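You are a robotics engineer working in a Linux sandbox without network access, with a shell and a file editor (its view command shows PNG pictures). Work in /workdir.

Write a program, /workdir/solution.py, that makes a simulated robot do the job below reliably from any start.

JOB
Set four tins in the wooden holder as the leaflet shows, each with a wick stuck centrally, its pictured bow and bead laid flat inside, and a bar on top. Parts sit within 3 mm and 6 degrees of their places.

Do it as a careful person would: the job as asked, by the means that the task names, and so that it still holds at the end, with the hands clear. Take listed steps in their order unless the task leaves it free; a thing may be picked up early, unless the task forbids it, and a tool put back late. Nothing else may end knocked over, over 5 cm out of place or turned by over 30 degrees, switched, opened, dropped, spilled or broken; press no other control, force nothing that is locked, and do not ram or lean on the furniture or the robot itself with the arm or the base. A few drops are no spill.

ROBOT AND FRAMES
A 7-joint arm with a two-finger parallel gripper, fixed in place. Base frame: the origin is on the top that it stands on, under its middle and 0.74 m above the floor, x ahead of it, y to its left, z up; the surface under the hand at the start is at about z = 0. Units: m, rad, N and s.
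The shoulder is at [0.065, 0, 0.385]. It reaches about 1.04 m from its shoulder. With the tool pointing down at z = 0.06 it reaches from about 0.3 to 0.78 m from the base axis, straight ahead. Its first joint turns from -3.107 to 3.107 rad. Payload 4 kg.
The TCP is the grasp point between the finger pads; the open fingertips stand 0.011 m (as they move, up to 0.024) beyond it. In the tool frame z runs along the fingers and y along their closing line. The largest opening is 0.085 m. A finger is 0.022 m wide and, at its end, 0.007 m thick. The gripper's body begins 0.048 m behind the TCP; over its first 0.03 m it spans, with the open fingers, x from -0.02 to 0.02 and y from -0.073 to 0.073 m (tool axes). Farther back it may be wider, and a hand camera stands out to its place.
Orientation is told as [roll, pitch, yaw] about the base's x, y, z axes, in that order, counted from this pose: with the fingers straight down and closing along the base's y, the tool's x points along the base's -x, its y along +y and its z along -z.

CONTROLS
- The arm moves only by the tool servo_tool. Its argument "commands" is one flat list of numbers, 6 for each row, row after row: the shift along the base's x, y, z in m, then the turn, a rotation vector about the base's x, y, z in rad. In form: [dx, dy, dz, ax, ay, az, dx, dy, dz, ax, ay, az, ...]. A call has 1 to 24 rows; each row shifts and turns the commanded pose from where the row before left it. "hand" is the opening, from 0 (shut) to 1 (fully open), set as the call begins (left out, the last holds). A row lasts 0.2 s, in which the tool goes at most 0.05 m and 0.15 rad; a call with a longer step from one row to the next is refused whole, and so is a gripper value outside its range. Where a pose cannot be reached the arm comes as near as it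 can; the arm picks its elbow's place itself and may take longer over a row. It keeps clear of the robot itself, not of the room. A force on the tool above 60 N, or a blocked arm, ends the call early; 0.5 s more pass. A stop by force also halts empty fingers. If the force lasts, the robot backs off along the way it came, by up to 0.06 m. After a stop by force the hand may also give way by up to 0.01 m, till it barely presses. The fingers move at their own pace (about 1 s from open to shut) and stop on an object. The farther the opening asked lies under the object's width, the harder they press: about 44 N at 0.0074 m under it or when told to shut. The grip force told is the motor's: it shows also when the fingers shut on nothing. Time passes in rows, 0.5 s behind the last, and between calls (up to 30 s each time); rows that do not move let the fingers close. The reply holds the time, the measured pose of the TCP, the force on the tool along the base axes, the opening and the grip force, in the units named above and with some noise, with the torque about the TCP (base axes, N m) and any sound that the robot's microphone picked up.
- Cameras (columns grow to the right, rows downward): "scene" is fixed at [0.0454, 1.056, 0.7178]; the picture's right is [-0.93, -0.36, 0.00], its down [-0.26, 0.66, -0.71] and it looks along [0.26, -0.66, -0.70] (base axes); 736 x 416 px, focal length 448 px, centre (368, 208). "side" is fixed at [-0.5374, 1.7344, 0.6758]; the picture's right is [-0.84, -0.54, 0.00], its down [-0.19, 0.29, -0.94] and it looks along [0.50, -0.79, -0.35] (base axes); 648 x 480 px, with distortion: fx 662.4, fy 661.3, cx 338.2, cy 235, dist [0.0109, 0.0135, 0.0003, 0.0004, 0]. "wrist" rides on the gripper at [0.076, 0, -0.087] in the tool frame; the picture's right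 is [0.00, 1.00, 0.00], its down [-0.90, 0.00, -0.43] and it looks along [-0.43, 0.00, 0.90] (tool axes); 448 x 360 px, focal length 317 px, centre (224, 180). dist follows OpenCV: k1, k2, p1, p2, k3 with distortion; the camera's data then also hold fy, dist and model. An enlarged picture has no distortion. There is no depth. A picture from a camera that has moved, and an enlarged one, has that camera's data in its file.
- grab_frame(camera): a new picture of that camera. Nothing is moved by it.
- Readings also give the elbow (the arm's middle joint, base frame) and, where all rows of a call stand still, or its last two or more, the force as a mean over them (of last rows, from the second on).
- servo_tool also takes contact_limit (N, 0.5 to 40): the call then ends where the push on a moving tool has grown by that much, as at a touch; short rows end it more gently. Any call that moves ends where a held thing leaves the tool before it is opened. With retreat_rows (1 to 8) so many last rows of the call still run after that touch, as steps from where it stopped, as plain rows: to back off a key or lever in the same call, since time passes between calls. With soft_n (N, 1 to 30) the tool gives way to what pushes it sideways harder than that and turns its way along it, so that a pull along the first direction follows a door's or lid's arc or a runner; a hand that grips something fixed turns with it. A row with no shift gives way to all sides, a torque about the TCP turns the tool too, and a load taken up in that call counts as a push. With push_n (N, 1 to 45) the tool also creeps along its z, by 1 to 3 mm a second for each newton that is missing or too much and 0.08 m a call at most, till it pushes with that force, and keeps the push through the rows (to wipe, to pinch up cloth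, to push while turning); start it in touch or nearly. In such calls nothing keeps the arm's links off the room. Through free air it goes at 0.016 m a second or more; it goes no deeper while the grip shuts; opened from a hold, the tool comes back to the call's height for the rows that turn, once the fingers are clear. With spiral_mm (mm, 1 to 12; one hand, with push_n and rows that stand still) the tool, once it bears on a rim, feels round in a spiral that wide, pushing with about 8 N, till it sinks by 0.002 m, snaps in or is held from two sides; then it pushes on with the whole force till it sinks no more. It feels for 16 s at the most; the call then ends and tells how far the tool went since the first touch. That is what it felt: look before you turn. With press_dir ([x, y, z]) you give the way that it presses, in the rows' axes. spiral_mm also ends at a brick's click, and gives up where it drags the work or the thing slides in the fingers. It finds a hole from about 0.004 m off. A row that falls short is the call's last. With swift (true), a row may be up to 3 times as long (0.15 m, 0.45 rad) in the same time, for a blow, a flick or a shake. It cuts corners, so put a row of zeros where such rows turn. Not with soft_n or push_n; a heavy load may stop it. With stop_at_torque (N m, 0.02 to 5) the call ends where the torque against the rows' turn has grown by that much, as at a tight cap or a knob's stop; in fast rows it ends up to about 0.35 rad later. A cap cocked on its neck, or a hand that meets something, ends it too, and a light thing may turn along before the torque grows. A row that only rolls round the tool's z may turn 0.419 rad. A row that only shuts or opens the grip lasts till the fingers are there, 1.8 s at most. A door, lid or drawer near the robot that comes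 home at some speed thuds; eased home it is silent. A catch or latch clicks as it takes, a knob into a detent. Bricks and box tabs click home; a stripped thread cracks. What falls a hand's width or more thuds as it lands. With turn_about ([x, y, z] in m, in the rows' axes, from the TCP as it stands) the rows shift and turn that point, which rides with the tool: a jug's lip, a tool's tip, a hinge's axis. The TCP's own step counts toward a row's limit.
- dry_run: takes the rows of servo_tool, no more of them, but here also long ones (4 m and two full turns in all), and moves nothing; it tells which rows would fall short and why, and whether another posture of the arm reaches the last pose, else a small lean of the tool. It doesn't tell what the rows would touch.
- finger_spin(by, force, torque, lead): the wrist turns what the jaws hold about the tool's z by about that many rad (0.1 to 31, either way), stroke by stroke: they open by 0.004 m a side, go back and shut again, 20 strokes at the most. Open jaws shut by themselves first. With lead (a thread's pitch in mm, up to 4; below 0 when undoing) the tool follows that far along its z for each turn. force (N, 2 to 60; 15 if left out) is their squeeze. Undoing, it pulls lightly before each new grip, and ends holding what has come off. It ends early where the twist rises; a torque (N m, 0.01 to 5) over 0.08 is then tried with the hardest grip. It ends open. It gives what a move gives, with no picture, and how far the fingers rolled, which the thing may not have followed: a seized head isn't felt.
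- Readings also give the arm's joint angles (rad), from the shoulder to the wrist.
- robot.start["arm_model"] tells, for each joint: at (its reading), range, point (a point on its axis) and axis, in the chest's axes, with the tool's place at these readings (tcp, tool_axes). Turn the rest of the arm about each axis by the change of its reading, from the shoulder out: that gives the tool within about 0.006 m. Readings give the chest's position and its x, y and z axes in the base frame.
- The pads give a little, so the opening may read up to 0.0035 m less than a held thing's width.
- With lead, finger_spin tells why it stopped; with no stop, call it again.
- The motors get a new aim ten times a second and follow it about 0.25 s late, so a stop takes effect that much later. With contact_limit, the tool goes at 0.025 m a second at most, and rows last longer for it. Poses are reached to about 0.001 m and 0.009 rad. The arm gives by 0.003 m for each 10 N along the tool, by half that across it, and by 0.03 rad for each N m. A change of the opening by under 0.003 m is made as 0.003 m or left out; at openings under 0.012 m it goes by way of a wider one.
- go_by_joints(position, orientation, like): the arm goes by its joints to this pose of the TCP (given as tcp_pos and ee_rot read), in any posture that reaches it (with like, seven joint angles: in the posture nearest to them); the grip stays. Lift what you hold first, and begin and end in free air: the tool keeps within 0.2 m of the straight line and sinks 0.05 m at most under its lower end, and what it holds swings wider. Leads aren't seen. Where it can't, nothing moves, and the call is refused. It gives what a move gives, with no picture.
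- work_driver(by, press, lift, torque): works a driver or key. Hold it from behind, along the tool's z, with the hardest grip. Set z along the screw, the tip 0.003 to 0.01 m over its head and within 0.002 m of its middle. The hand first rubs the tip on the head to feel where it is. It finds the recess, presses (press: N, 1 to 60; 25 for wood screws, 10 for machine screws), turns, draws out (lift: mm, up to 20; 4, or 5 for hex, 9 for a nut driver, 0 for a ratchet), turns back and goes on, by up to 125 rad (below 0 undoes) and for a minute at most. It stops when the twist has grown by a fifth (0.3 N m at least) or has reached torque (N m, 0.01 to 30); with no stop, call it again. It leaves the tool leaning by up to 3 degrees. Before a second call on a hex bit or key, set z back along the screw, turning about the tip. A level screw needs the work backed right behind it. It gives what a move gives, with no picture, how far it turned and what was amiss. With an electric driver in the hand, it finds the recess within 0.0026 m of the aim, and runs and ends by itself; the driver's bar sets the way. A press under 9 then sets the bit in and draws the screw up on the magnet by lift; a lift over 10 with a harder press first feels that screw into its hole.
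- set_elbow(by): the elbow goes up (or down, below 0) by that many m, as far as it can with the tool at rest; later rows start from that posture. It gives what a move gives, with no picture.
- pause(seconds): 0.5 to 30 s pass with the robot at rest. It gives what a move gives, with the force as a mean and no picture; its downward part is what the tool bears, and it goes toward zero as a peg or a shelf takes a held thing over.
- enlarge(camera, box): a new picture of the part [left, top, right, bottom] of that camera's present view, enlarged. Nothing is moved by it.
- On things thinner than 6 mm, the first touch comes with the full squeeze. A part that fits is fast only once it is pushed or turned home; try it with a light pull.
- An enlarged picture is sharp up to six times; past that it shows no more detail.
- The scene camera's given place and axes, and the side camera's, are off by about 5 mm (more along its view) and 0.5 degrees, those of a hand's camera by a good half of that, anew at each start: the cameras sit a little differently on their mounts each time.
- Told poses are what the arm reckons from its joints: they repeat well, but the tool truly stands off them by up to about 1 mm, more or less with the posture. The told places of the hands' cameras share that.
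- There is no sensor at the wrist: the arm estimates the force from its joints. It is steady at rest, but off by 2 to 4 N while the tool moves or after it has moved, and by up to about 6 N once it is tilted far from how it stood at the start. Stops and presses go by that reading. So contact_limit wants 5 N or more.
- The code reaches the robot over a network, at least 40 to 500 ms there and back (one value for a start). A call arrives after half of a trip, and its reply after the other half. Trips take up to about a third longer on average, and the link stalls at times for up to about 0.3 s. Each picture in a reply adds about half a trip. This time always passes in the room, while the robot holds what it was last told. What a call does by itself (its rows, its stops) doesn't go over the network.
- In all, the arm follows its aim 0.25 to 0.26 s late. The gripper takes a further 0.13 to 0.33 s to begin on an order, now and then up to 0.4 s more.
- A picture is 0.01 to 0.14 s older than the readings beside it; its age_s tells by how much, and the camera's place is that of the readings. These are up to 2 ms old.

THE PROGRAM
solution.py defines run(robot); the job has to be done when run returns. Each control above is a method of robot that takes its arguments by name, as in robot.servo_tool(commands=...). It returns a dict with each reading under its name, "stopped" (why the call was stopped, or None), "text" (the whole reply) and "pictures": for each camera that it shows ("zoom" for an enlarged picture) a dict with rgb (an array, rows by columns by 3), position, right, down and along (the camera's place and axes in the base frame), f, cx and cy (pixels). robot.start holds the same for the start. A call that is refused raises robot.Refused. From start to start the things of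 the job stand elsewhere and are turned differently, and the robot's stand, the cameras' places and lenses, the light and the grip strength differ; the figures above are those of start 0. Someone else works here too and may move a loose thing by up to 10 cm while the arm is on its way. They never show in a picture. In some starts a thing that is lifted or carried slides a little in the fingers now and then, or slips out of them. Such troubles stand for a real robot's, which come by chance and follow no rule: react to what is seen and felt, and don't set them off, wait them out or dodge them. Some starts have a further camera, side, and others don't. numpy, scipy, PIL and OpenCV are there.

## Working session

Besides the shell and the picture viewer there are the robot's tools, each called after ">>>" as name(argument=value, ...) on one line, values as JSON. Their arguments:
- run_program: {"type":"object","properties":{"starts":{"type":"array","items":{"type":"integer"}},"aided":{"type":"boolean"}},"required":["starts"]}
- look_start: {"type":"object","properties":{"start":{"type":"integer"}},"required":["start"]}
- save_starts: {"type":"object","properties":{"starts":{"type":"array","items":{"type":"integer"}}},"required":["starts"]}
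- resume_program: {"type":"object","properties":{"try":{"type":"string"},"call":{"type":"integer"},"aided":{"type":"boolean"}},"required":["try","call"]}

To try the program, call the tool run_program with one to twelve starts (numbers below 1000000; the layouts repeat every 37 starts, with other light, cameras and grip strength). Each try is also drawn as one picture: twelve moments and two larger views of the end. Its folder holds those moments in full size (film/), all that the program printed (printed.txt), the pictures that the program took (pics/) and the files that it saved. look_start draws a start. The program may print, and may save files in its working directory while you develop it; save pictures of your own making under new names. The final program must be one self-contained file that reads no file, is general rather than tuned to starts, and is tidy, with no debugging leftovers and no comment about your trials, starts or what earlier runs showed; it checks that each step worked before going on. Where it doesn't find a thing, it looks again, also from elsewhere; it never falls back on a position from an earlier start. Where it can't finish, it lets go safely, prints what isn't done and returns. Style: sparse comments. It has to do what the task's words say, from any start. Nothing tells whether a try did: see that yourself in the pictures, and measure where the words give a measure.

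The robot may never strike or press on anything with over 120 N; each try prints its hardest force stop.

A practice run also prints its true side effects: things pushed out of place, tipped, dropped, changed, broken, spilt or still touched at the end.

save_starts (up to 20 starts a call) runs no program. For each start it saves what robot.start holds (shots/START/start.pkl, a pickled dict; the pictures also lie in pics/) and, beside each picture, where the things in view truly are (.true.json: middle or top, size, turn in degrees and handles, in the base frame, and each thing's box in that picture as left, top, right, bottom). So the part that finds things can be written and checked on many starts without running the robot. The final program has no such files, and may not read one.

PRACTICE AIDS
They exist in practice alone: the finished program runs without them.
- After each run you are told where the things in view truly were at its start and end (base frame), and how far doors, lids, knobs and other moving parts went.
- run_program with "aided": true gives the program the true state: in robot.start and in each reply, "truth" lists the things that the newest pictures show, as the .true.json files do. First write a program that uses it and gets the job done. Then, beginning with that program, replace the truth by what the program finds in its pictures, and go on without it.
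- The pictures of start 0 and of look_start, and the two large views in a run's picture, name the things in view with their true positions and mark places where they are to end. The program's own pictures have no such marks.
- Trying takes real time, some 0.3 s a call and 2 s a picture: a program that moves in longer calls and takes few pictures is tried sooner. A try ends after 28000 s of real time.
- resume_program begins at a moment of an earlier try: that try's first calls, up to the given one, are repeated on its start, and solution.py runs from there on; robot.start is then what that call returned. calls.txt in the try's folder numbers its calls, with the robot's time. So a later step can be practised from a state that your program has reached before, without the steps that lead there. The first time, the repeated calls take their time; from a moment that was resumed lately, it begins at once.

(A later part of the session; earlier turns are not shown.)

```bash
cd /workdir && cat src/f_grips.py
```

```text
# ---------------------------------------------------------------- ways to take a part

KNOT_X = 0.0013


@dataclass
class Grip:
    pose: Pose
    wide: float  # the opening on the way in and out
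    width: float  # the opening on the part
    squeeze: float  # the opening asked
    cost: float
    direct: bool = False  # whether the part can go to its place in this grip
    rights: bool = False  # whether the part is to be turned upright, or rolled over, in this grip
    doubt: float = 0.0  # how far the width may be off
    swing: float = 0.0  # how far the closing fingers turn the part

    @property
    def hover(self):
        return self.pose.backed(0.065)


def pad_on(point, axes, gap, across=0.0, back=0.0):
    """The pose that brings a spot between the pads, `back` from their tips, to a point."""
    return Pose(point - axes @ np.array([across, 0, tip_reach(gap) - back]), axes)


def pitched(side, degrees, roll=0):
    """Tool axes leaning about the closing line, above 0 away from the camera, and then sideways by `roll`."""
    return tool_axes(side, np.radians(degrees), side + np.pi) @ turn([np.radians(roll), 0, 0])


def low_corner(degrees):
    return -PAD_HALF * np.clip(degrees / 25, -1, 1)


def tips_at(pose, gaps, z):
    return pose.moved((z - min(lowest(pose, finger_boxes(gap)) for gap in gaps)) * UP)


def carried(pose, part, foot, yaw):
    """The pose that keeps the hand's hold on a part when that is at another place."""
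    spin = turn((yaw - part.yaw) * UP)
    return Pose(foot + spin @ (pose.p - part.foot), spin @ pose.axes)


def laid(part, foot, yaw):
    """A part as it rests on the bare bench; a lying wick slopes down from its tab."""
    if part.lying:
        return replace(part, foot=at_height(foot, TAB_R), yaw=yaw, axis=np.cos(0.12) * unit(yaw) - np.sin(0.12) * UP)
    return replace(part, foot=at_height(foot, 0.0), yaw=yaw, axis=UP.copy())


def rolling_way(part):
    """Where the top of a bow or a bar goes when that is rolled about its length."""
    return part.yaw + np.pi / 2 * (part.kind == "bar")


def righting(part):
    """The turn that stands a wick up or levels a bar, or that rolls a bow or a bar on to its next side."""
    if part.leaning:
        return Rotation.align_vectors([UP], [part.axis])[0].as_matrix()
    return turn(np.radians(83) * np.cross(UP, unit(rolling_way(part))))


def rolling_grips(part, point, wide, width):
    """Grips by the two ends, with the hand leaning against the way of the roll."""
    for lean in (47, -36):
        axes = pitched(rolling_way(part) + np.pi * (lean < 0), lean)
        pose = pad_on(point, axes, width, low_corner(lean) * (part.kind == "bow"))
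        yield Grip(tips_at(pose, (wide, width), part.foot[2] + 0.0007), wide, width, width - 0.004, -1.5, rights=True)


def tin_grips(tin, world):
    """A tin that is to be tipped out is taken with the hand leaning the other way."""
    for side, lean in itertools.product(all_round(), (0, 10, -10, 20, -20, 30, -30, 38, 45) if tin.flat else (-38, -32, -26)):
        pose = pad_on(tin.foot + (TIN_H - 0.0005) * UP, pitched(side, lean), 0.057, back=0.0115)
        for wide in (0.072, 0.066):
            cost = abs(lean) / 30 if tin.flat else (38 + lean) / 10
            yield Grip(pose, wide, 0.0572, 0.054, cost + (wide < 0.07) * 0.5, direct=tin.flat and abs(lean) <= 30)


def wick_grips(wick, world):
    if not wick.lying:
        for side, lean in itertools.product(all_round(), (0, 10, -10, 20, -20, 30, -30)):
            pose = pad_on(wick.foot + 0.042 * wick.axis, pitched(side, lean), 0.0023, back=0.01)
            yield Grip(pose, 0.018, 0.0023, 0.0, abs(lean) / 30, direct=lean == 0 and not wick.leaning)
        return
    if wick.foot[2] < TAB_R + 0.0015 and world.floor(wick.foot + WICK_H * wick.axis) == 0 and wick.axis[2] < -0.08:
        for flip, lean, cost in ((np.pi, 52, -0.9), (np.pi, 49, -0.5), (0, -44, -1.0), (0, -40, -0.6)):
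            pose = pad_on(wick.foot + 0.034 * wick.axis, pitched(wick.yaw + flip, lean), 0.0023, low_corner(lean))
            yield Grip(tips_at(pose, [0.0023], 0.0), 0.016, 0.0023, 0.0, cost, rights=True)
    for flip, lean, roll in itertools.product((0, np.pi), (0, 15, -15, 30, -30), (0, 12, -12)):
        axes, cost = pitched(wick.yaw + flip, lean, roll), abs(lean) / 30 + abs(roll) / 10
        for spot, wide in itertools.product((0.02, 0.025, 0.03, 0.036, 0.044), (0.009,) if roll else (0.014, 0.009)):
            point = wick.foot + spot * wick.axis
            floor = max(world.floor(point + edge * unit(wick.yaw)) for edge in ((0,) if lean else (-PAD_HALF, PAD_HALF)))
            free = point[2] - floor - 0.0025 * bool(roll)
            if free > 0.002 or not roll:
                pose = tips_at(pad_on(point, axes, 0.0023, low_corner(lean)), [wide if roll else 0.0023], floor + max(0.0, free - 0.003))
                yield Grip(pose, wide, 0.0023, 0.0, 1.5 + cost + abs(spot - 0.025) * 30 + (wide < 0.01) * 0.4
                           + 3 * ramp(free, 0.003, 0.002))  # the pads ride up on a stem that lies flat
        for across in (0.0, 0.007, -0.007):
            pose = pad_on(wick.foot + 0.0008 * wick.axis, axes, 2 * TAB_R, across, back=0.004)
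            under = max(world.floor(point) for point in pose.out(corners((-PAD_HALF, -0.018, 0.02), (PAD_HALF, 0.018, 0.02))))
            pose = pose.backed(max(0.0, under + 0.0005 - lowest(pose, finger_boxes(0.021))) / -axes[2, 2])
            if pose.into(wick.foot)[2] < tip_reach(2 * TAB_R):
                yield Grip(pose, 0.021, 0.0146, 0.012, 2.6 + cost + 30 * abs(across))


def bow_grips(bow, world):
    """The pads take the tips of the loops with their very edge, so that they fit into the tin."""
    if not bow.flat:
        yield from rolling_grips(bow, bow.frame.out([KNOT_X, 0]), 0.032, 0.0229)
    for flip, lean in itertools.product((0, 1), (0, 8, -8, 16, -16, 24, -24)):
        side = bow.yaw + flip * np.pi
        edge = (1 - 2 * flip) if lean == 0 else -np.sign(lean)
        outward = edge * (1 - 2 * flip)
        corner = bow.frame.out([KNOT_X + outward * (0.0007 if lean == 0 else 0.003), 0], bow.foot[2] + 0.002)
        yield Grip(pad_on(corner, pitched(side, lean), 0.0229, edge * PAD_HALF), 0.032, 0.0229, 0.019,
                   abs(lean) / 30, direct=bow.flat and lean == 0)


def bead_grips(bead, world):
    """The pads take the bead with a corner; an upright one so high that it hardly falls when they open above the bow.

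    In a tin they straddle the wick, and a slight lean keeps them off the bow.
    """
    tin, width = world.tin_at(bead.foot), 0.0136
    if tin:
        for aside, flip in itertools.product((0, 0.15, -0.15, 0.3, -0.3), (0, 1)):
            inward = heading(tin.foot - bead.foot) + aside
            corner = bead.middle - 0.0003 * UP - 0.0022 * unit(inward)
            pose = pad_on(corner, pitched(inward + flip * np.pi, 4 - 8 * flip), width, (2 * flip - 1) * PAD_HALF)
            yield Grip(pose, 0.0172, width, 0.011, 2 * abs(aside) + 0.3 * flip)
        return
    for side, (lean, edge) in itertools.product(all_round(), ((0, -1), (0, 1), (16, -1), (-16, 1), (26, -1), (-26, 1))):
        direct = bead.flat and not lean
        beyond, below = (0.0014, -0.0011) if direct else (0.003, 0.0025)
        corner = bead.middle - below * UP + edge * beyond * unit(side)
        yield Grip(pad_on(corner, pitched(side, lean), width, edge * PAD_HALF), 0.022, 0.0131 if direct else width, 0.0105,
                   abs(lean) / 30 + 0.3 * (edge > 0), direct=direct)


def bar_grips(bar, world):
    if bar.leaning:
        spin = righting(bar).T
        for grip in bar_grips(replace(bar, axis=UP), world):
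            if not grip.rights and grip.width < 0.02:
                yield replace(grip, pose=Pose(bar.foot + spin @ (grip.pose.p - bar.foot), spin @ grip.pose.axes), rights=True)
        return
    if not bar.flat and not world.on_holder(bar.foot):
        yield from rolling_grips(bar, bar.foot, FULL_GAP, 0.076)
    wide, width, doubt = (0.026, 0.014, 0.0) if bar.flat else (0.029, 0.0115, 0.0045)
    for flip, lean, roll in itertools.product((0, np.pi), (0, 10, -10, 20, -20, 30, -30, 38, 44), (0, 12, -12)):
        z = bar.foot[2] + (0.0015 if lean or roll else 0.004)
        side = bar.yaw + flip
        axes = pitched(side, lean, roll)
        for shift in (0, 0.015, -0.015, 0.028, -0.028, 0.036, -0.036):
            pose = pad_on(bar.foot + 0.004 * UP + shift * unit(side), axes, width, low_corner(lean))
            yield Grip(tips_at(pose, (wide, width), z), wide, width, width - doubt - 0.003, abs(lean) / 30 + abs(roll) / 8 + (shift / 0.028) ** 2,
                       direct=bar.flat and abs(lean) <= 10 and not roll and not shift, doubt=doubt)
        side = bar.yaw + flip + np.pi / 2
        for shift in () if roll else (0, 0.005, -0.005):
            pose = pad_on(bar.foot + 0.004 * UP + shift * unit(side), pitched(side, lean), 0.076, 0.7 * low_corner(lean))
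            yield Grip(tips_at(pose, (FULL_GAP, 0.076), z), FULL_GAP, 0.076, 0.073, abs(lean) / 30 + abs(shift) * 20 + 0.5)
    if world.alone(bar):
        yield from swinging_grips(bar, wide, width, doubt)


def swinging_grips(bar, wide, width, doubt):
    """Grips askew on the near end of a bar that lies far out; it comes round as the fingers close."""
    for end, swing, lean in itertools.product((0, np.pi), np.radians([12, 24, 36, 48, -12, -24, -36, -48]), (38, 44, -38, -44)):
        axes = pitched(bar.yaw + end + swing + np.pi * (lean > 0), lean)
        pose = pad_on(bar.foot + 0.004 * UP + 0.028 * unit(bar.yaw + end), axes, width, low_corner(lean))
        opening = wide + 0.024 * abs(swing)
        yield Grip(tips_at(pose, (opening, width), bar.foot[2] + 0.0015), opening, width, width - doubt - 0.003,
                   4.5 + abs(swing), doubt=doubt, swing=swing)


def hooking_poses(part, fine):
    """Poses with the lowest end of the shut fingers at the foot of a part, each with a cost."""
    tips = lattice((-PAD_HALF, -0.0075, tip_reach(0.0)), (PAD_HALF, 0.0075, tip_reach(0.0)), 0.004)
    leans = itertools.product((42, 50), all_round(96)) if fine else [(0, 0), *itertools.product((18, 34, 50), all_round(16))]
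    spots = {"bar": (0.032, -0.032) if fine else (0.0, 0.025, -0.025), "wick": (0.012 * part.lying,)}.get(part.kind, (0.0,))
    for side, (lean, toward) in itertools.product(all_round(24 if fine else 12), leans):
        axes = tool_axes(side, np.radians(lean), toward)
        ends = tips @ axes.T
        end = ends[ends[:, 2] < ends[:, 2].min() + 0.004].mean(0)
        for along in spots:
            pose = Pose(part.foot + along * unit(part.yaw) - end, axes)
            if within_reach(pose):
                yield strain(pose) + lean / 50 + 40 * abs(along), pose


GRIPS = {"tin": tin_grips, "wick": wick_grips, "bow": bow_grips, "bead": bead_grips, "bar": bar_grips}


def strain(pose):
    """How near a pose takes the arm to its stops, or to rolling its forearm over."""
    _, below, beside = wrist_bend(pose)
    return (0.5 * (pose.twist / 2.75) ** 4 + 0.3 * ramp(np.hypot(*pose.wrist[:2]), 0.28, 0.25)
            + 0.8 * ramp(abs(beside) - 0.7 * max(below, 0), 0.03, 0.25))


def risk(room):
    return 1.5 * ramp(room, 0.007, 0.0) + (4 - 1000 * room if room < 0 else 0)
```

```bash
cd /workdir && cat src/a_head.py src/b_hand.py src/e_world.py
```

```text
"""Sets four candle tins in their holder, each with a wick, a bow, a bead and a bar."""
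import itertools
from collections import Counter
from dataclasses import dataclass, field, replace
from functools import cached_property, partial

import cv2
import numpy as np
from scipy import ndimage
from scipy.optimize import least_squares
from scipy.spatial import cKDTree
from scipy.spatial.transform import Rotation

UP = np.array([0.0, 0.0, 1.0])

# Sizes in metres. The holder's x runs from a label to its pocket, its y along the bars.
HOLDER_LOW, HOLDER_HIGH, HOLDER_TOP = np.array([-0.099, -0.0885]), np.array([0.0885, 0.0885]), 0.014
POCKETS = np.array([[-0.046, 0.043], [0.046, 0.043], [0.046, -0.043], [-0.046, -0.043]])
POCKET_R, POCKET_FLOOR = 0.026, 0.006
LABELS, LABEL_HALF = POCKETS + [-0.041, 0.0], np.array([0.0076, 0.024])
DISCS, SYMBOLS = LABELS + [0.0, -0.0134], LABELS + [0.0, 0.0091]
TIN_R, TIN_FOOT_R, TIN_H, TIN_FLOOR, FLOOR_R = 0.029, 0.023, 0.026, 0.002, 0.0221
WICK_H, TAB_R, STEM_R = 0.054, 0.0075, 0.00115
BAR_HALF, BAR_H = np.array([0.038, 0.007]), 0.011
BEAD_R, BEAD_MID, BEAD_H, BORE_R = 0.0074, 0.007, 0.014, 0.0009
BOW_HALF, BOW_H = np.array([0.0065, 0.0115]), 0.008


class Trouble(Exception):
    """A step did not work out."""


def unit(angle):
    return np.array([np.cos(angle), np.sin(angle), 0.0])


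def normal(v):
    return v / (np.linalg.norm(v, axis=-1, keepdims=True) + 1e-12)


def wrap(angle):
    return (angle + np.pi) % (2 * np.pi) - np.pi


def heading(v):
    return np.arctan2(v[1], v[0])


def turn(rotvec):
    return Rotation.from_rotvec(rotvec).as_matrix()


def at_height(p, z):
    return np.array([p[0], p[1], z])


def apart(a, b):
    return float(np.hypot(a[0] - b[0], a[1] - b[1]))


def all_round(count=24):
    return np.arange(count) * 2 * np.pi / count


def ring(radius, z, n=36):
    a = all_round(n)
    return np.column_stack([radius * np.cos(a), radius * np.sin(a), np.full(n, z)])


def corners(low, high):
    return np.array(list(itertools.product(*zip(low, high))), float)


def lattice(low, high, step):
    axes = [np.linspace(a, b, int(np.ceil((b - a) / step)) + 1) for a, b in zip(low, high)]
    return np.stack(np.meshgrid(*axes), -1).reshape(-1, len(axes))


@dataclass
class Frame:
    """A place and a heading on the bench."""
    origin: np.ndarray
    yaw: float = 0.0

    def out(self, local, z=0.0):
        local = np.asarray(local, float)
        return (at_height(self.origin, z) + local[..., :1] * unit(self.yaw)
                + local[..., 1:2] * unit(self.yaw + np.pi / 2))

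    def into(self, points):
        d = np.asarray(points)[..., :2] - self.origin[:2]
        return np.stack([d @ unit(self.yaw)[:2], d @ unit(self.yaw + np.pi / 2)[:2]], -1)


class Grid:
    """A square raster about the origin of a frame; columns follow its x and rows its y."""

    def __init__(self, frame, half, step):
        self.frame, self.step, self.mid = frame, step, int(round(half / step))
        axis = np.arange(-self.mid, self.mid + 1) * step
        self.local = np.stack(np.meshgrid(axis, axis), -1)
        self.shape = self.local.shape[:2]

    def points(self, z):
        return self.frame.out(self.local, z)

    def place(self, col, row, z=0.0):
        return self.frame.out((np.array([col, row]) - self.mid) * self.step, z)

    def cell(self, points):
        return self.frame.into(points) / self.step + self.mid


# ---------------------------------------------------------------- the hand and the arm

CAMERA_AT, CAMERA_TILT = np.array([0.076, 0.0, -0.0857]), 0.445
CAMERA_AXES = np.array([[0, 1, 0], [-np.cos(CAMERA_TILT), 0, -np.sin(CAMERA_TILT)],
                        [-np.sin(CAMERA_TILT), 0, np.cos(CAMERA_TILT)]])
SHOULDER, WRIST_TO_TCP, WRIST_R = np.array([0.06, 0.0, 0.385]), 0.3095, 0.065
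SPAN = 0.725  # from the shoulder to the wrist, with the elbow still a little bent
FULL_GAP, PAD_HALF = 0.085, 0.011


@dataclass
class Pose:
    """The TCP and the tool's axes (columns: camera side, closing line, fingers)."""
    p: np.ndarray
    axes: np.ndarray

    def out(self, local):
        return self.p + np.asarray(local) @ self.axes.T

    def into(self, points):
        return (np.asarray(points) - self.p) @ self.axes

    def moved(self, shift):
        return Pose(self.p + shift, self.axes)

    def above(self, z):
        return self.moved(max(0.0, z - self.p[2]) * UP)

    def backed(self, distance):
        return self.moved(-distance * self.axes[:, 2])

    @property
    def wrist(self):
        return self.p - WRIST_TO_TCP * self.axes[:, 2] - SHOULDER

    @property
    def tilt(self):
        axis = np.cross(UP, -self.axes[:, 2])
        return axis / max(np.linalg.norm(axis), 1e-9) * np.arccos(np.clip(-self.axes[2, 2], -1, 1))

    @property
    def twist(self):
        """How far the camera is turned from pointing away from the robot."""
        return wrap(heading(turn(-self.tilt) @ self.axes[:, 0]) - heading(self.wrist))


def tool_axes(side, lean=0.0, toward=0.0):
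    """The camera to the heading `side`, the top of the hand leaning to the heading `toward`."""
    upright = np.column_stack([unit(side), unit(side - np.pi / 2), -UP])
    return turn(lean * np.cross(UP, unit(toward))) @ upright


def tip_reach(gap):
    """How far the fingertips stand beyond the TCP."""
    return np.sqrt(0.0575 ** 2 - (gap / 2 - 0.0055) ** 2) - 0.033


def finger_boxes(gap):
    tip, y = tip_reach(gap), gap / 2
    one = [((-PAD_HALF, y, tip - 0.04), (PAD_HALF, y + 0.0075, tip)),
           ((-0.008, y, tip - 0.03), (0.008, y + 0.0135, tip - 0.008)),
           ((-0.0195, 0.9 * y, tip - 0.06), (0.0195, y + 0.03, tip - 0.032))]
    other = [((low[0], -high[1], low[2]), (high[0], -low[1], high[2])) for low, high in one]
    return one + other


def body_boxes(gap):
    half = 0.058 + 0.18 * gap
    return [((-0.022, -half, -0.085), (0.022, half, -0.045)),
            ((-0.046, -0.046, -0.35), (0.046, 0.046, -0.07)),
            ((0.03, -0.025, -0.125), (0.105, 0.025, -0.068)),
            ((0.03, -0.047, -0.21), (0.085, 0.047, -0.15)),
            ((-0.065, -0.025, -0.135), (-0.03, 0.025, -0.078))]


def lowest(pose, boxes):
    return min(pose.out(corners(low, high))[:, 2].min() for low, high in boxes)


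def camera_pose(target, distance, side, slant):
    """The pose from which the camera looks at a target; with slant 0 it looks straight down."""
    axes = tool_axes(side, CAMERA_TILT + slant, side + np.pi)
    return Pose(target - axes @ (distance * CAMERA_AXES[2] + CAMERA_AT), axes)


def arm_slopes(pose):
    """How far the upper arm and the forearm lean from upright, with the elbow up."""
    upper, fore, span = 0.4207, 0.3144, np.linalg.norm(pose.wrist)
    at_shoulder, at_wrist = (np.arccos(np.clip((a ** 2 + span ** 2 - b ** 2) / (2 * a * span), -1, 1))
                             for a, b in ((upper, fore), (fore, upper)))
    return np.arccos(pose.wrist[2] / span) + np.array([-at_shoulder, at_wrist])


def wrist_bend(pose):
    """The fingers' direction along the forearm, below it and beside it."""
    slope, out = arm_slopes(pose)[1], unit(heading(pose.wrist))
    forearm, beside = np.sin(slope) * out + np.cos(slope) * UP, np.cross(UP, out)
    return np.array([forearm, np.cross(beside, forearm), beside]) @ pose.axes[:, 2]


def within_reach(pose, span=SPAN):
    wrist = pose.wrist
    return (np.linalg.norm(wrist) < span and np.hypot(*wrist[:2]) > 0.252 and abs(pose.twist) < 2.75
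            and wrist_bend(pose)[0] > np.cos(1.95))


def sweep(start, twist, goal, steps=1):
    """Poses from start to goal that go round the robot and spare the last joint its stop, so many to a row."""
    a, b = start.wrist, goal.wrist
    swing = wrap(heading(b) - heading(a))
    size = max(np.linalg.norm(goal.p - start.p) / 0.035, np.linalg.norm(b - a) / 0.04, abs(swing) / 0.1,
               np.hypot(goal.twist - twist + swing, np.linalg.norm(goal.tilt - start.tilt)) / 0.12)
    poses = []
    for s in np.linspace(0, 1, steps * (int(size) + 1) + 1)[1:]:
        bearing = heading(a) + s * swing
        axes = turn(start.tilt + s * (goal.tilt - start.tilt)) @ tool_axes(bearing + twist + s * (goal.twist - twist))
        out = (1 - s) * np.hypot(*a[:2]) + s * np.hypot(*b[:2])
        p = SHOULDER + out * unit(bearing) + WRIST_TO_TCP * axes[:, 2]
        poses.append(Pose(at_height(p, start.p[2] + s * (goal.p[2] - start.p[2])), axes))
    return poses


def line(start, goal, step=0.03):
    spin = Rotation.from_matrix(goal.axes @ start.axes.T).as_rotvec()
    n = int(max(np.linalg.norm(goal.p - start.p) / step, np.linalg.norm(spin) / 0.12)) + 1
    return [Pose(start.p + (goal.p - start.p) * k / n, turn(spin * k / n) @ start.axes) for k in range(1, n + 1)]


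def rows_of(start, poses):
    rows = []
    for a, b in zip([start] + poses, poses):
        for c in line(a, b, 0.048):
            rows.append([*(c.p - a.p), *Rotation.from_matrix(c.axes @ a.axes.T).as_rotvec()])
            a = c
    return rows


class Arm:
    def __init__(self, robot):
        self.robot, self.level = robot, 0.0
        self.note(robot.start)

    def note(self, reply):
        self.reply, self.gap = reply, reply["finger_gap"]
        axes = Rotation.from_euler("xyz", reply["ee_rot"]).as_matrix() @ np.diag([-1.0, 1.0, -1.0])
        self.pose = Pose(np.array(reply["tcp_pos"]) - self.level * UP, axes)
        self.force = np.array(reply["wrist_force"], float)
        return reply["stopped"]

    @property
    def twist(self):
        q = self.reply["joint angles"]
        wound = q[6] + q[4] * np.cos(q[5])
        return wound + wrap(self.pose.twist - wound)

    def send(self, rows, **options):
        """Runs the rows, as far as the arm can follow them; tells why they were stopped, or None."""
        for batch in (np.array(rows[k:k + 24], float) for k in range(0, len(rows), 24)):
            goal = self.pose.p + batch[:, :3].sum(0)
            stopped = self.note(self.robot.servo_tool(commands=batch.ravel().tolist(), **options))
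            if stopped or np.linalg.norm(goal - self.pose.p) > 0.02:
                return stopped
        return None

    def at(self, goal, distance, angle):
        return np.linalg.norm(self.pose.p - goal.p) < distance and np.linalg.norm(self.pose.axes - goal.axes) < 1.41 * angle

    def follow(self, poses, **options):
        return self.send(rows_of(self.pose, poses) + [[0.0] * 6], **options)

    def shift(self, by, step=0.02, **options):
        n = int(np.linalg.norm(by) / step) + 1
        return self.send([[*(np.asarray(by) / n), 0.0, 0.0, 0.0]] * n, **options)

    def rest(self, rows=2):
        return self.send([[0.0] * 6] * rows)

    def open_to(self, gap):
        return self.send([[0.0] * 6], hand=float(np.clip(gap / FULL_GAP, 0, 1)))

    def settle(self, goal):
        """Works off what is left between the TCP and its goal."""
        for _ in range(3):
            miss = goal.p - self.pose.p
            if np.linalg.norm(miss) < 0.0007:
                break
            stopped = self.shift(0.5 * miss)
            if stopped:
                return stopped
        return None

    def glide(self, goal, way):
        """Creeps up to a goal along a level way: the joints stick and jump, least so when they go on slowly."""
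        by = (goal.p - self.pose.p) @ way
        for _ in range(8):
            stopped = by > 0 and self.shift(by * way, 0.00012)
            if stopped or (goal.p - self.pose.p) @ way < 0.00033:
                return stopped
            by = 0.0002
        return None

    def wound(self, roll=1.3):
        """Whether the upper arm or the forearm has rolled over, so that joints come near their stops."""
        q = self.reply["joint angles"]
        return q[1] < 0 or abs(q[2]) > roll or abs(q[4]) > 1.9

    def unwind(self):
        """Rolls the arm back into its plain posture; the tool swings out a little and returns to its pose."""
        (upper, fore), (along, below, _) = arm_slopes(self.pose), wrist_bend(self.pose)
        like = [heading(self.pose.wrist), upper, 0.0, fore - upper, 0.0, np.arctan2(below, along), wrap(self.twist)]
        try:
            return self.note(self.robot.go_by_joints(position=list(self.reply["tcp_pos"]), orientation=list(self.reply["ee_rot"]),
                                                     like=[float(x) for x in like]))
        except self.robot.Refused:
            return None

    def raise_elbow(self):
        aside = (np.array(self.reply["elbow"]) - SHOULDER) @ unit(heading(self.pose.wrist) + np.pi / 2)
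        if abs(aside) > 0.1:
            try:
                self.note(self.robot.set_elbow(by=0.1))
            except self.robot.Refused:
                pass

    def can_follow(self, poses):
        keep = sorted(set(np.linspace(0, len(poses) - 1, 12).round().astype(int)))
        poses = [self.pose] + [poses[k] for k in keep]
        rows = [[*(b.p - a.p), *Rotation.from_matrix(b.axes @ a.axes.T).as_rotvec()] for a, b in zip(poses, poses[1:])]
        try:
            return "fall short" not in self.robot.dry_run(commands=[float(x) for row in rows for x in row])["text"]
        except self.robot.Refused:
            return False


# ---------------------------------------------------------------- what stands on the bench

STAND = np.array([-0.083, -0.123, 0.058]), np.array([0.123, 0.223, 0.101])
POLE = np.array([-0.085, 0.145, 0.0]), np.array([-0.015, 0.215, 0.7])
TRAY_HALF, TRAY_FLOOR, TRAY_RIM = np.array([0.097, 0.054]), 0.004, 0.008
CARD_HALF, CARD_TOP = np.array([0.092, 0.0225]), 0.0053
LEAFLET_WIDTH, LEAFLET_HEIGHT, LEAFLET_SLOPE, EASEL_DEPTH = 0.42, 0.3, np.radians(62), 0.2


def find_slab(views, area, palette, half):
    """A pale-edged, flat rectangle of the given size, or None."""
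    grid = Grid(*area, 0.0025)
    edge, count = mosaic(views, grid, 0.007, palette.grey)
    taken, _ = mosaic(views, grid, 0.007, lambda view: 1 - palette.bare(view))
    taken[count == 0] = 0.5
    scores, yaws = best_turn(grid.step, 0.125, np.radians(np.arange(0, 180, 2)), lambda local: (
        mean_under(edge, inside(local, half) & ~inside(local, half - 0.004)) / 3
        + mean_under(taken, inside(local, half)) * 2 / 3
        - mean_under(taken, inside(local, half + 0.008) & ~inside(local, half + 0.001))))
    for row, col in summits(scores, 0.65, 20):
        return Frame(grid.place(col, row), grid.frame.yaw + yaws[row, col])
    return None


def find_leaflet(views, holder, palette):
    """The middle of the leaflet's foot, with x pointing behind it, or None."""
    grid = Grid(holder, 0.6, 0.004)
    bare, count = mosaic(views, grid, 0.002, palette.bare)
    grey, _ = mosaic(views, grid, 0.002, palette.grey)
    sheet = np.float32((count > 0) * grey * (1 - bare))

    def score(local):
        depth, along = local[..., 0], abs(local[..., 1]) - LEAFLET_WIDTH / 2
        return (mean_under(sheet, (abs(depth - 0.005) < 0.005) & (along < 0))
                + mean_under(bare, (abs(depth + 0.005) < 0.005) & (along < 0))
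                + mean_under(bare, (abs(depth - 0.005) < 0.005) & (abs(along - 0.02) < 0.02)) / 2) / 2.5

    scores, yaws = best_turn(grid.step, 0.26, np.radians(np.arange(0, 360, 1.5)), score)
    for row, col in summits(scores, 0.8, 30):
        return Frame(grid.place(col, row), holder.yaw + yaws[row, col])
    return None


def lies_on(frame, half, points):
    return inside(frame.into(points), half) if frame else np.zeros(np.shape(points)[:-1], bool)


def shell(low, high, step):
    points = lattice(low, high, step)
    return points[np.any(np.isclose(points, low) | np.isclose(points, high), axis=1)]


def body_points(part):
    if part.kind == "wick":
        return np.vstack([part.foot + np.outer(np.linspace(0, WICK_H, 15), part.axis), tab_ring(part.foot, part.axis, 12)])
    if part.kind == "tin":
        return part.foot + np.vstack([ring(TIN_R, TIN_H, 48), ring(0.026, TIN_H / 2), ring(TIN_FOOT_R, 0)])
    if part.kind == "bead":
        return part.foot + np.vstack([ring(BEAD_R, BEAD_MID, 10), ring(0.004, 2 * BEAD_MID - 0.001, 5)])
    half, top = (BAR_HALF, BAR_H) if part.kind == "bar" else (BOW_HALF, BOW_H)
    points = part.frame.out(lattice(-half, half, 0.005), part.foot[2] + top)
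    return points - np.outer((points - part.foot)[:, :2] @ part.axis[:2] / part.axis[2], UP)


def hull_points(part):
    """Points round all that a part hides from above."""
    points = body_points(part)
    if part.kind == "wick":
        return points
    points = np.vstack([points, points - np.outer(points[:, 2] - part.foot[2], UP) * (part.kind != "bead")])
    return (points[:, None] + ring(0.001, 0, 4)).reshape(-1, 3)


def box_gap(local, boxes):
    """The least distance of points from the boxes; below 0 inside one."""
    least = 1.0
    for low, high in boxes:
        beyond = np.maximum(np.subtract(low, local), local - high)
        worst = beyond.max(1)
        k = worst < min(least, 0.04)
        if k.any():
            least = min(least, np.where(worst[k] < 0, worst[k], np.linalg.norm(np.maximum(beyond[k], 0), axis=1)).min())
    return min(least, 0.04)


class World:
    """The holder, the tray, the loose parts and whatever else is in the hand's way."""

    def __init__(self, views, holder):
        self.holder, self.area = holder, (holder, 0.45)
        self.palette = Palette(views, holder)
        self.leaflet = find_leaflet(views, holder, self.palette)
        self.parts, self.wall = [], 0.0
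        self.map(views)

    def map(self, views):
        """Carves away all the space through which a camera has seen the bare top. Behind the holder that ends at a wall."""
        self.tray, self.card = (find_slab(views, self.area, self.palette, half) for half in (TRAY_HALF, CARD_HALF))
        self.grid = grid = Grid(self.holder, 0.6, 0.004)
        points = grid.points(0)
        clear = {view: cv2.erode(np.maximum(self.palette.bare(view), self.palette.wooden(view)), np.ones((2, 2)))
                 for view in views}
        known = self.on_holder(points, 0.006) | lies_on(self.tray, TRAY_HALF + 0.006, points)
        known |= lies_on(self.card, CARD_HALF + 0.006, points)
        known |= np.all((points[..., :2] > STAND[0][:2] - 0.03) & (points[..., :2] < STAND[1][:2] + 0.03), -1)
        for tin in spot_tins(views, self.area, self.palette):
            if fit_rim(showing(views, tin.middle), tin).score > 0.4:
                known |= np.linalg.norm(points - tin.foot, axis=-1) < TIN_R + 0.012
        behind = np.zeros(grid.shape, bool)
        if self.leaflet:
            behind = inside(self.leaflet.into(points) - [0.15, 0], [0.152, LEAFLET_WIDTH / 2 + 0.004])

        bare, count = mosaic(views, grid, 0.0, self.palette.bare)
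        self.wall = grid.local[ndimage.binary_opening(bare * count > 0.9, np.ones((3, 3)))][:, 0].max(initial=self.wall)
        if self.leaflet:  # the wall may look like the top, but the leaflet's easel stands close before it
            self.wall = min(self.wall, self.holder.into(self.leaflet.origin)[0] + EASEL_DEPTH)
        share, count = mosaic(views, grid, 0.004, clear.get)
        solid = ndimage.binary_opening((share * count < 0.5) & ~known & ~behind, np.ones((5, 5)))
        self.heights = np.zeros(grid.shape)
        blobs, _ = ndimage.label(solid)
        big = np.bincount(blobs.ravel())[blobs] * grid.step ** 2 > 0.005
        levels = np.arange(0.008, 0.275, 0.012)
        cloud = []
        for z in levels:
            self.heights[solid] = z
            share, count = mosaic(views, grid, z, clear.get)
            above = solid & (share * count < 0.5) & (big | (z < 0.04))
            skin = solid & ~ndimage.binary_erosion(above, iterations=2, border_value=1)
            cloud.append(points[::2, ::2][skin[::2, ::2]] + z * UP)
            solid = above
        self.heights[behind] = 0.3
        cloud += [shell(*STAND, 0.012), shell(*POLE, 0.02)]
        if self.leaflet:
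            face = lattice((0, -LEAFLET_WIDTH / 2), (LEAFLET_HEIGHT, LEAFLET_WIDTH / 2), 0.008)
            cloud.append(self.leaflet.out(face * [np.cos(LEAFLET_SLOPE), 1]) + np.outer(face[:, 0] * np.sin(LEAFLET_SLOPE), UP))
        self.furniture = np.vstack(cloud)

        top = lattice(HOLDER_LOW, HOLDER_HIGH, 0.005)
        top = top[np.linalg.norm(top[:, None] - POCKETS, axis=2).min(1) > POCKET_R]
        low = [self.holder.out(top, HOLDER_TOP)]
        if self.card:
            low.append(self.card.out(lattice(-CARD_HALF, CARD_HALF, 0.005), CARD_TOP))
        if self.tray:
            low.append(self.tray.out(shell(-TRAY_HALF + 0.001, TRAY_HALF - 0.001, 0.004), TRAY_RIM))
        self.fixtures = np.vstack(low)

    def on_holder(self, points, margin=0.0):
        local = self.holder.into(points)
        return np.all((local > HOLDER_LOW - margin) & (local < HOLDER_HIGH + margin), -1)

    def pocket(self, k):
        return self.holder.out(POCKETS[k], POCKET_FLOOR)

    def cell(self, point):
        col, row = np.clip(self.grid.cell(point).round().astype(int), 0, 2 * self.grid.mid)
        return row, col

    def cluttered(self, point):
        return self.heights[self.cell(point)] > 0

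    def tin_at(self, point):
        return next((tin for tin in self.of("tin") if apart(tin.foot, point) < TIN_R - 0.004), None)

    def floor(self, point):
        """The height of what a small thing at this place rests on."""
        if self.tin_at(point):
            return self.tin_at(point).foot[2] + TIN_FLOOR
        if self.on_holder(point):
            return POCKET_FLOOR if min(apart(self.pocket(k), point) for k in range(4)) < POCKET_R else HOLDER_TOP
        if lies_on(self.tray, TRAY_HALF, point):
            return TRAY_FLOOR
        return CARD_TOP if lies_on(self.card, CARD_HALF, point) else 0.0

    def others(self, part):
        """Points on all that stands on the bench besides a part."""
        return np.vstack([self.fixtures, self.furniture] + [body_points(other) for other in self.parts if other is not part])

    def alone(self, part):
        return cKDTree(self.others(part)[:, :2]).query(body_points(part)[:, :2])[0].min() > 0.008 and self.floor(part.foot) == 0

    def grounded(self, part):
        """The part as it rests on its floor, if it was seen upright and near that."""
        floor = self.floor(part.foot)
        return part if part.leaning or abs(part.foot[2] - floor) > 0.003 else replace(part, foot=at_height(part.foot, floor))

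    def relief(self, grid, radius):
        """The heights of the holder and of what is in its place there, each point widened by a radius."""
        heights = np.float32(self.on_holder(grid.points(0)) * (POCKET_FLOOR + TIN_FLOOR))
        points = np.vstack([self.fixtures] + [body_points(part) for part in self.parts if part.placed and part.kind != "wick"])
        points = points[inside(grid.frame.into(points), grid.mid * grid.step)]
        np.maximum.at(heights, tuple(grid.cell(points).round().astype(int).T[::-1]), points[:, 2])
        return ndimage.grey_dilation(heights, footprint=np.linalg.norm(Grid(grid.frame, radius, grid.step).local, axis=-1) <= radius)

    def pale_lines(self):
        """Points on the labels and the rims, which look like wicks."""
        labels = [self.holder.out(label + lattice(-LABEL_HALF, LABEL_HALF, 0.002), HOLDER_TOP) for label in LABELS]
        return np.vstack(labels + [tin.foot + ring(TIN_R - 0.0005, TIN_H, 120) for tin in self.of("tin")])

    def of(self, kind, placed=None):
        return [part for part in self.parts if part.kind == kind and placed in (None, part.placed)]

    def obstacles(self, skip=(), berth=0.001):
        """A function that tells how near the hand, with its load, comes to anything."""
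        small = np.vstack([self.fixtures] + [body_points(part) for part in self.parts if part not in skip])

        def clearance(pose, gap, load=()):
            boxes = finger_boxes(gap) + body_boxes(gap) + list(load)
            body = pose.out(np.vstack([corners(*box) for box in body_boxes(gap)]))
            rear = max(self.holder.into(body)[:, 0].max(), self.holder.into(SHOULDER + pose.wrist)[0] + WRIST_R)
            least = min(body[:, 2].min(), self.wall - 0.005 - rear)
            for points, size in ((self.furniture, 0.005), (small, berth)):
                near = points[(abs(points - pose.out([0, 0, -0.13])) < 0.25).all(1)]
                local = pose.into(near)
                local = local[(abs(local[:, :2]) < 0.14).all(1) & (local[:, 2] < 0.11)]
                if len(local):
                    least = min(least, box_gap(local, boxes) - size)
            return least

        return clearance
```

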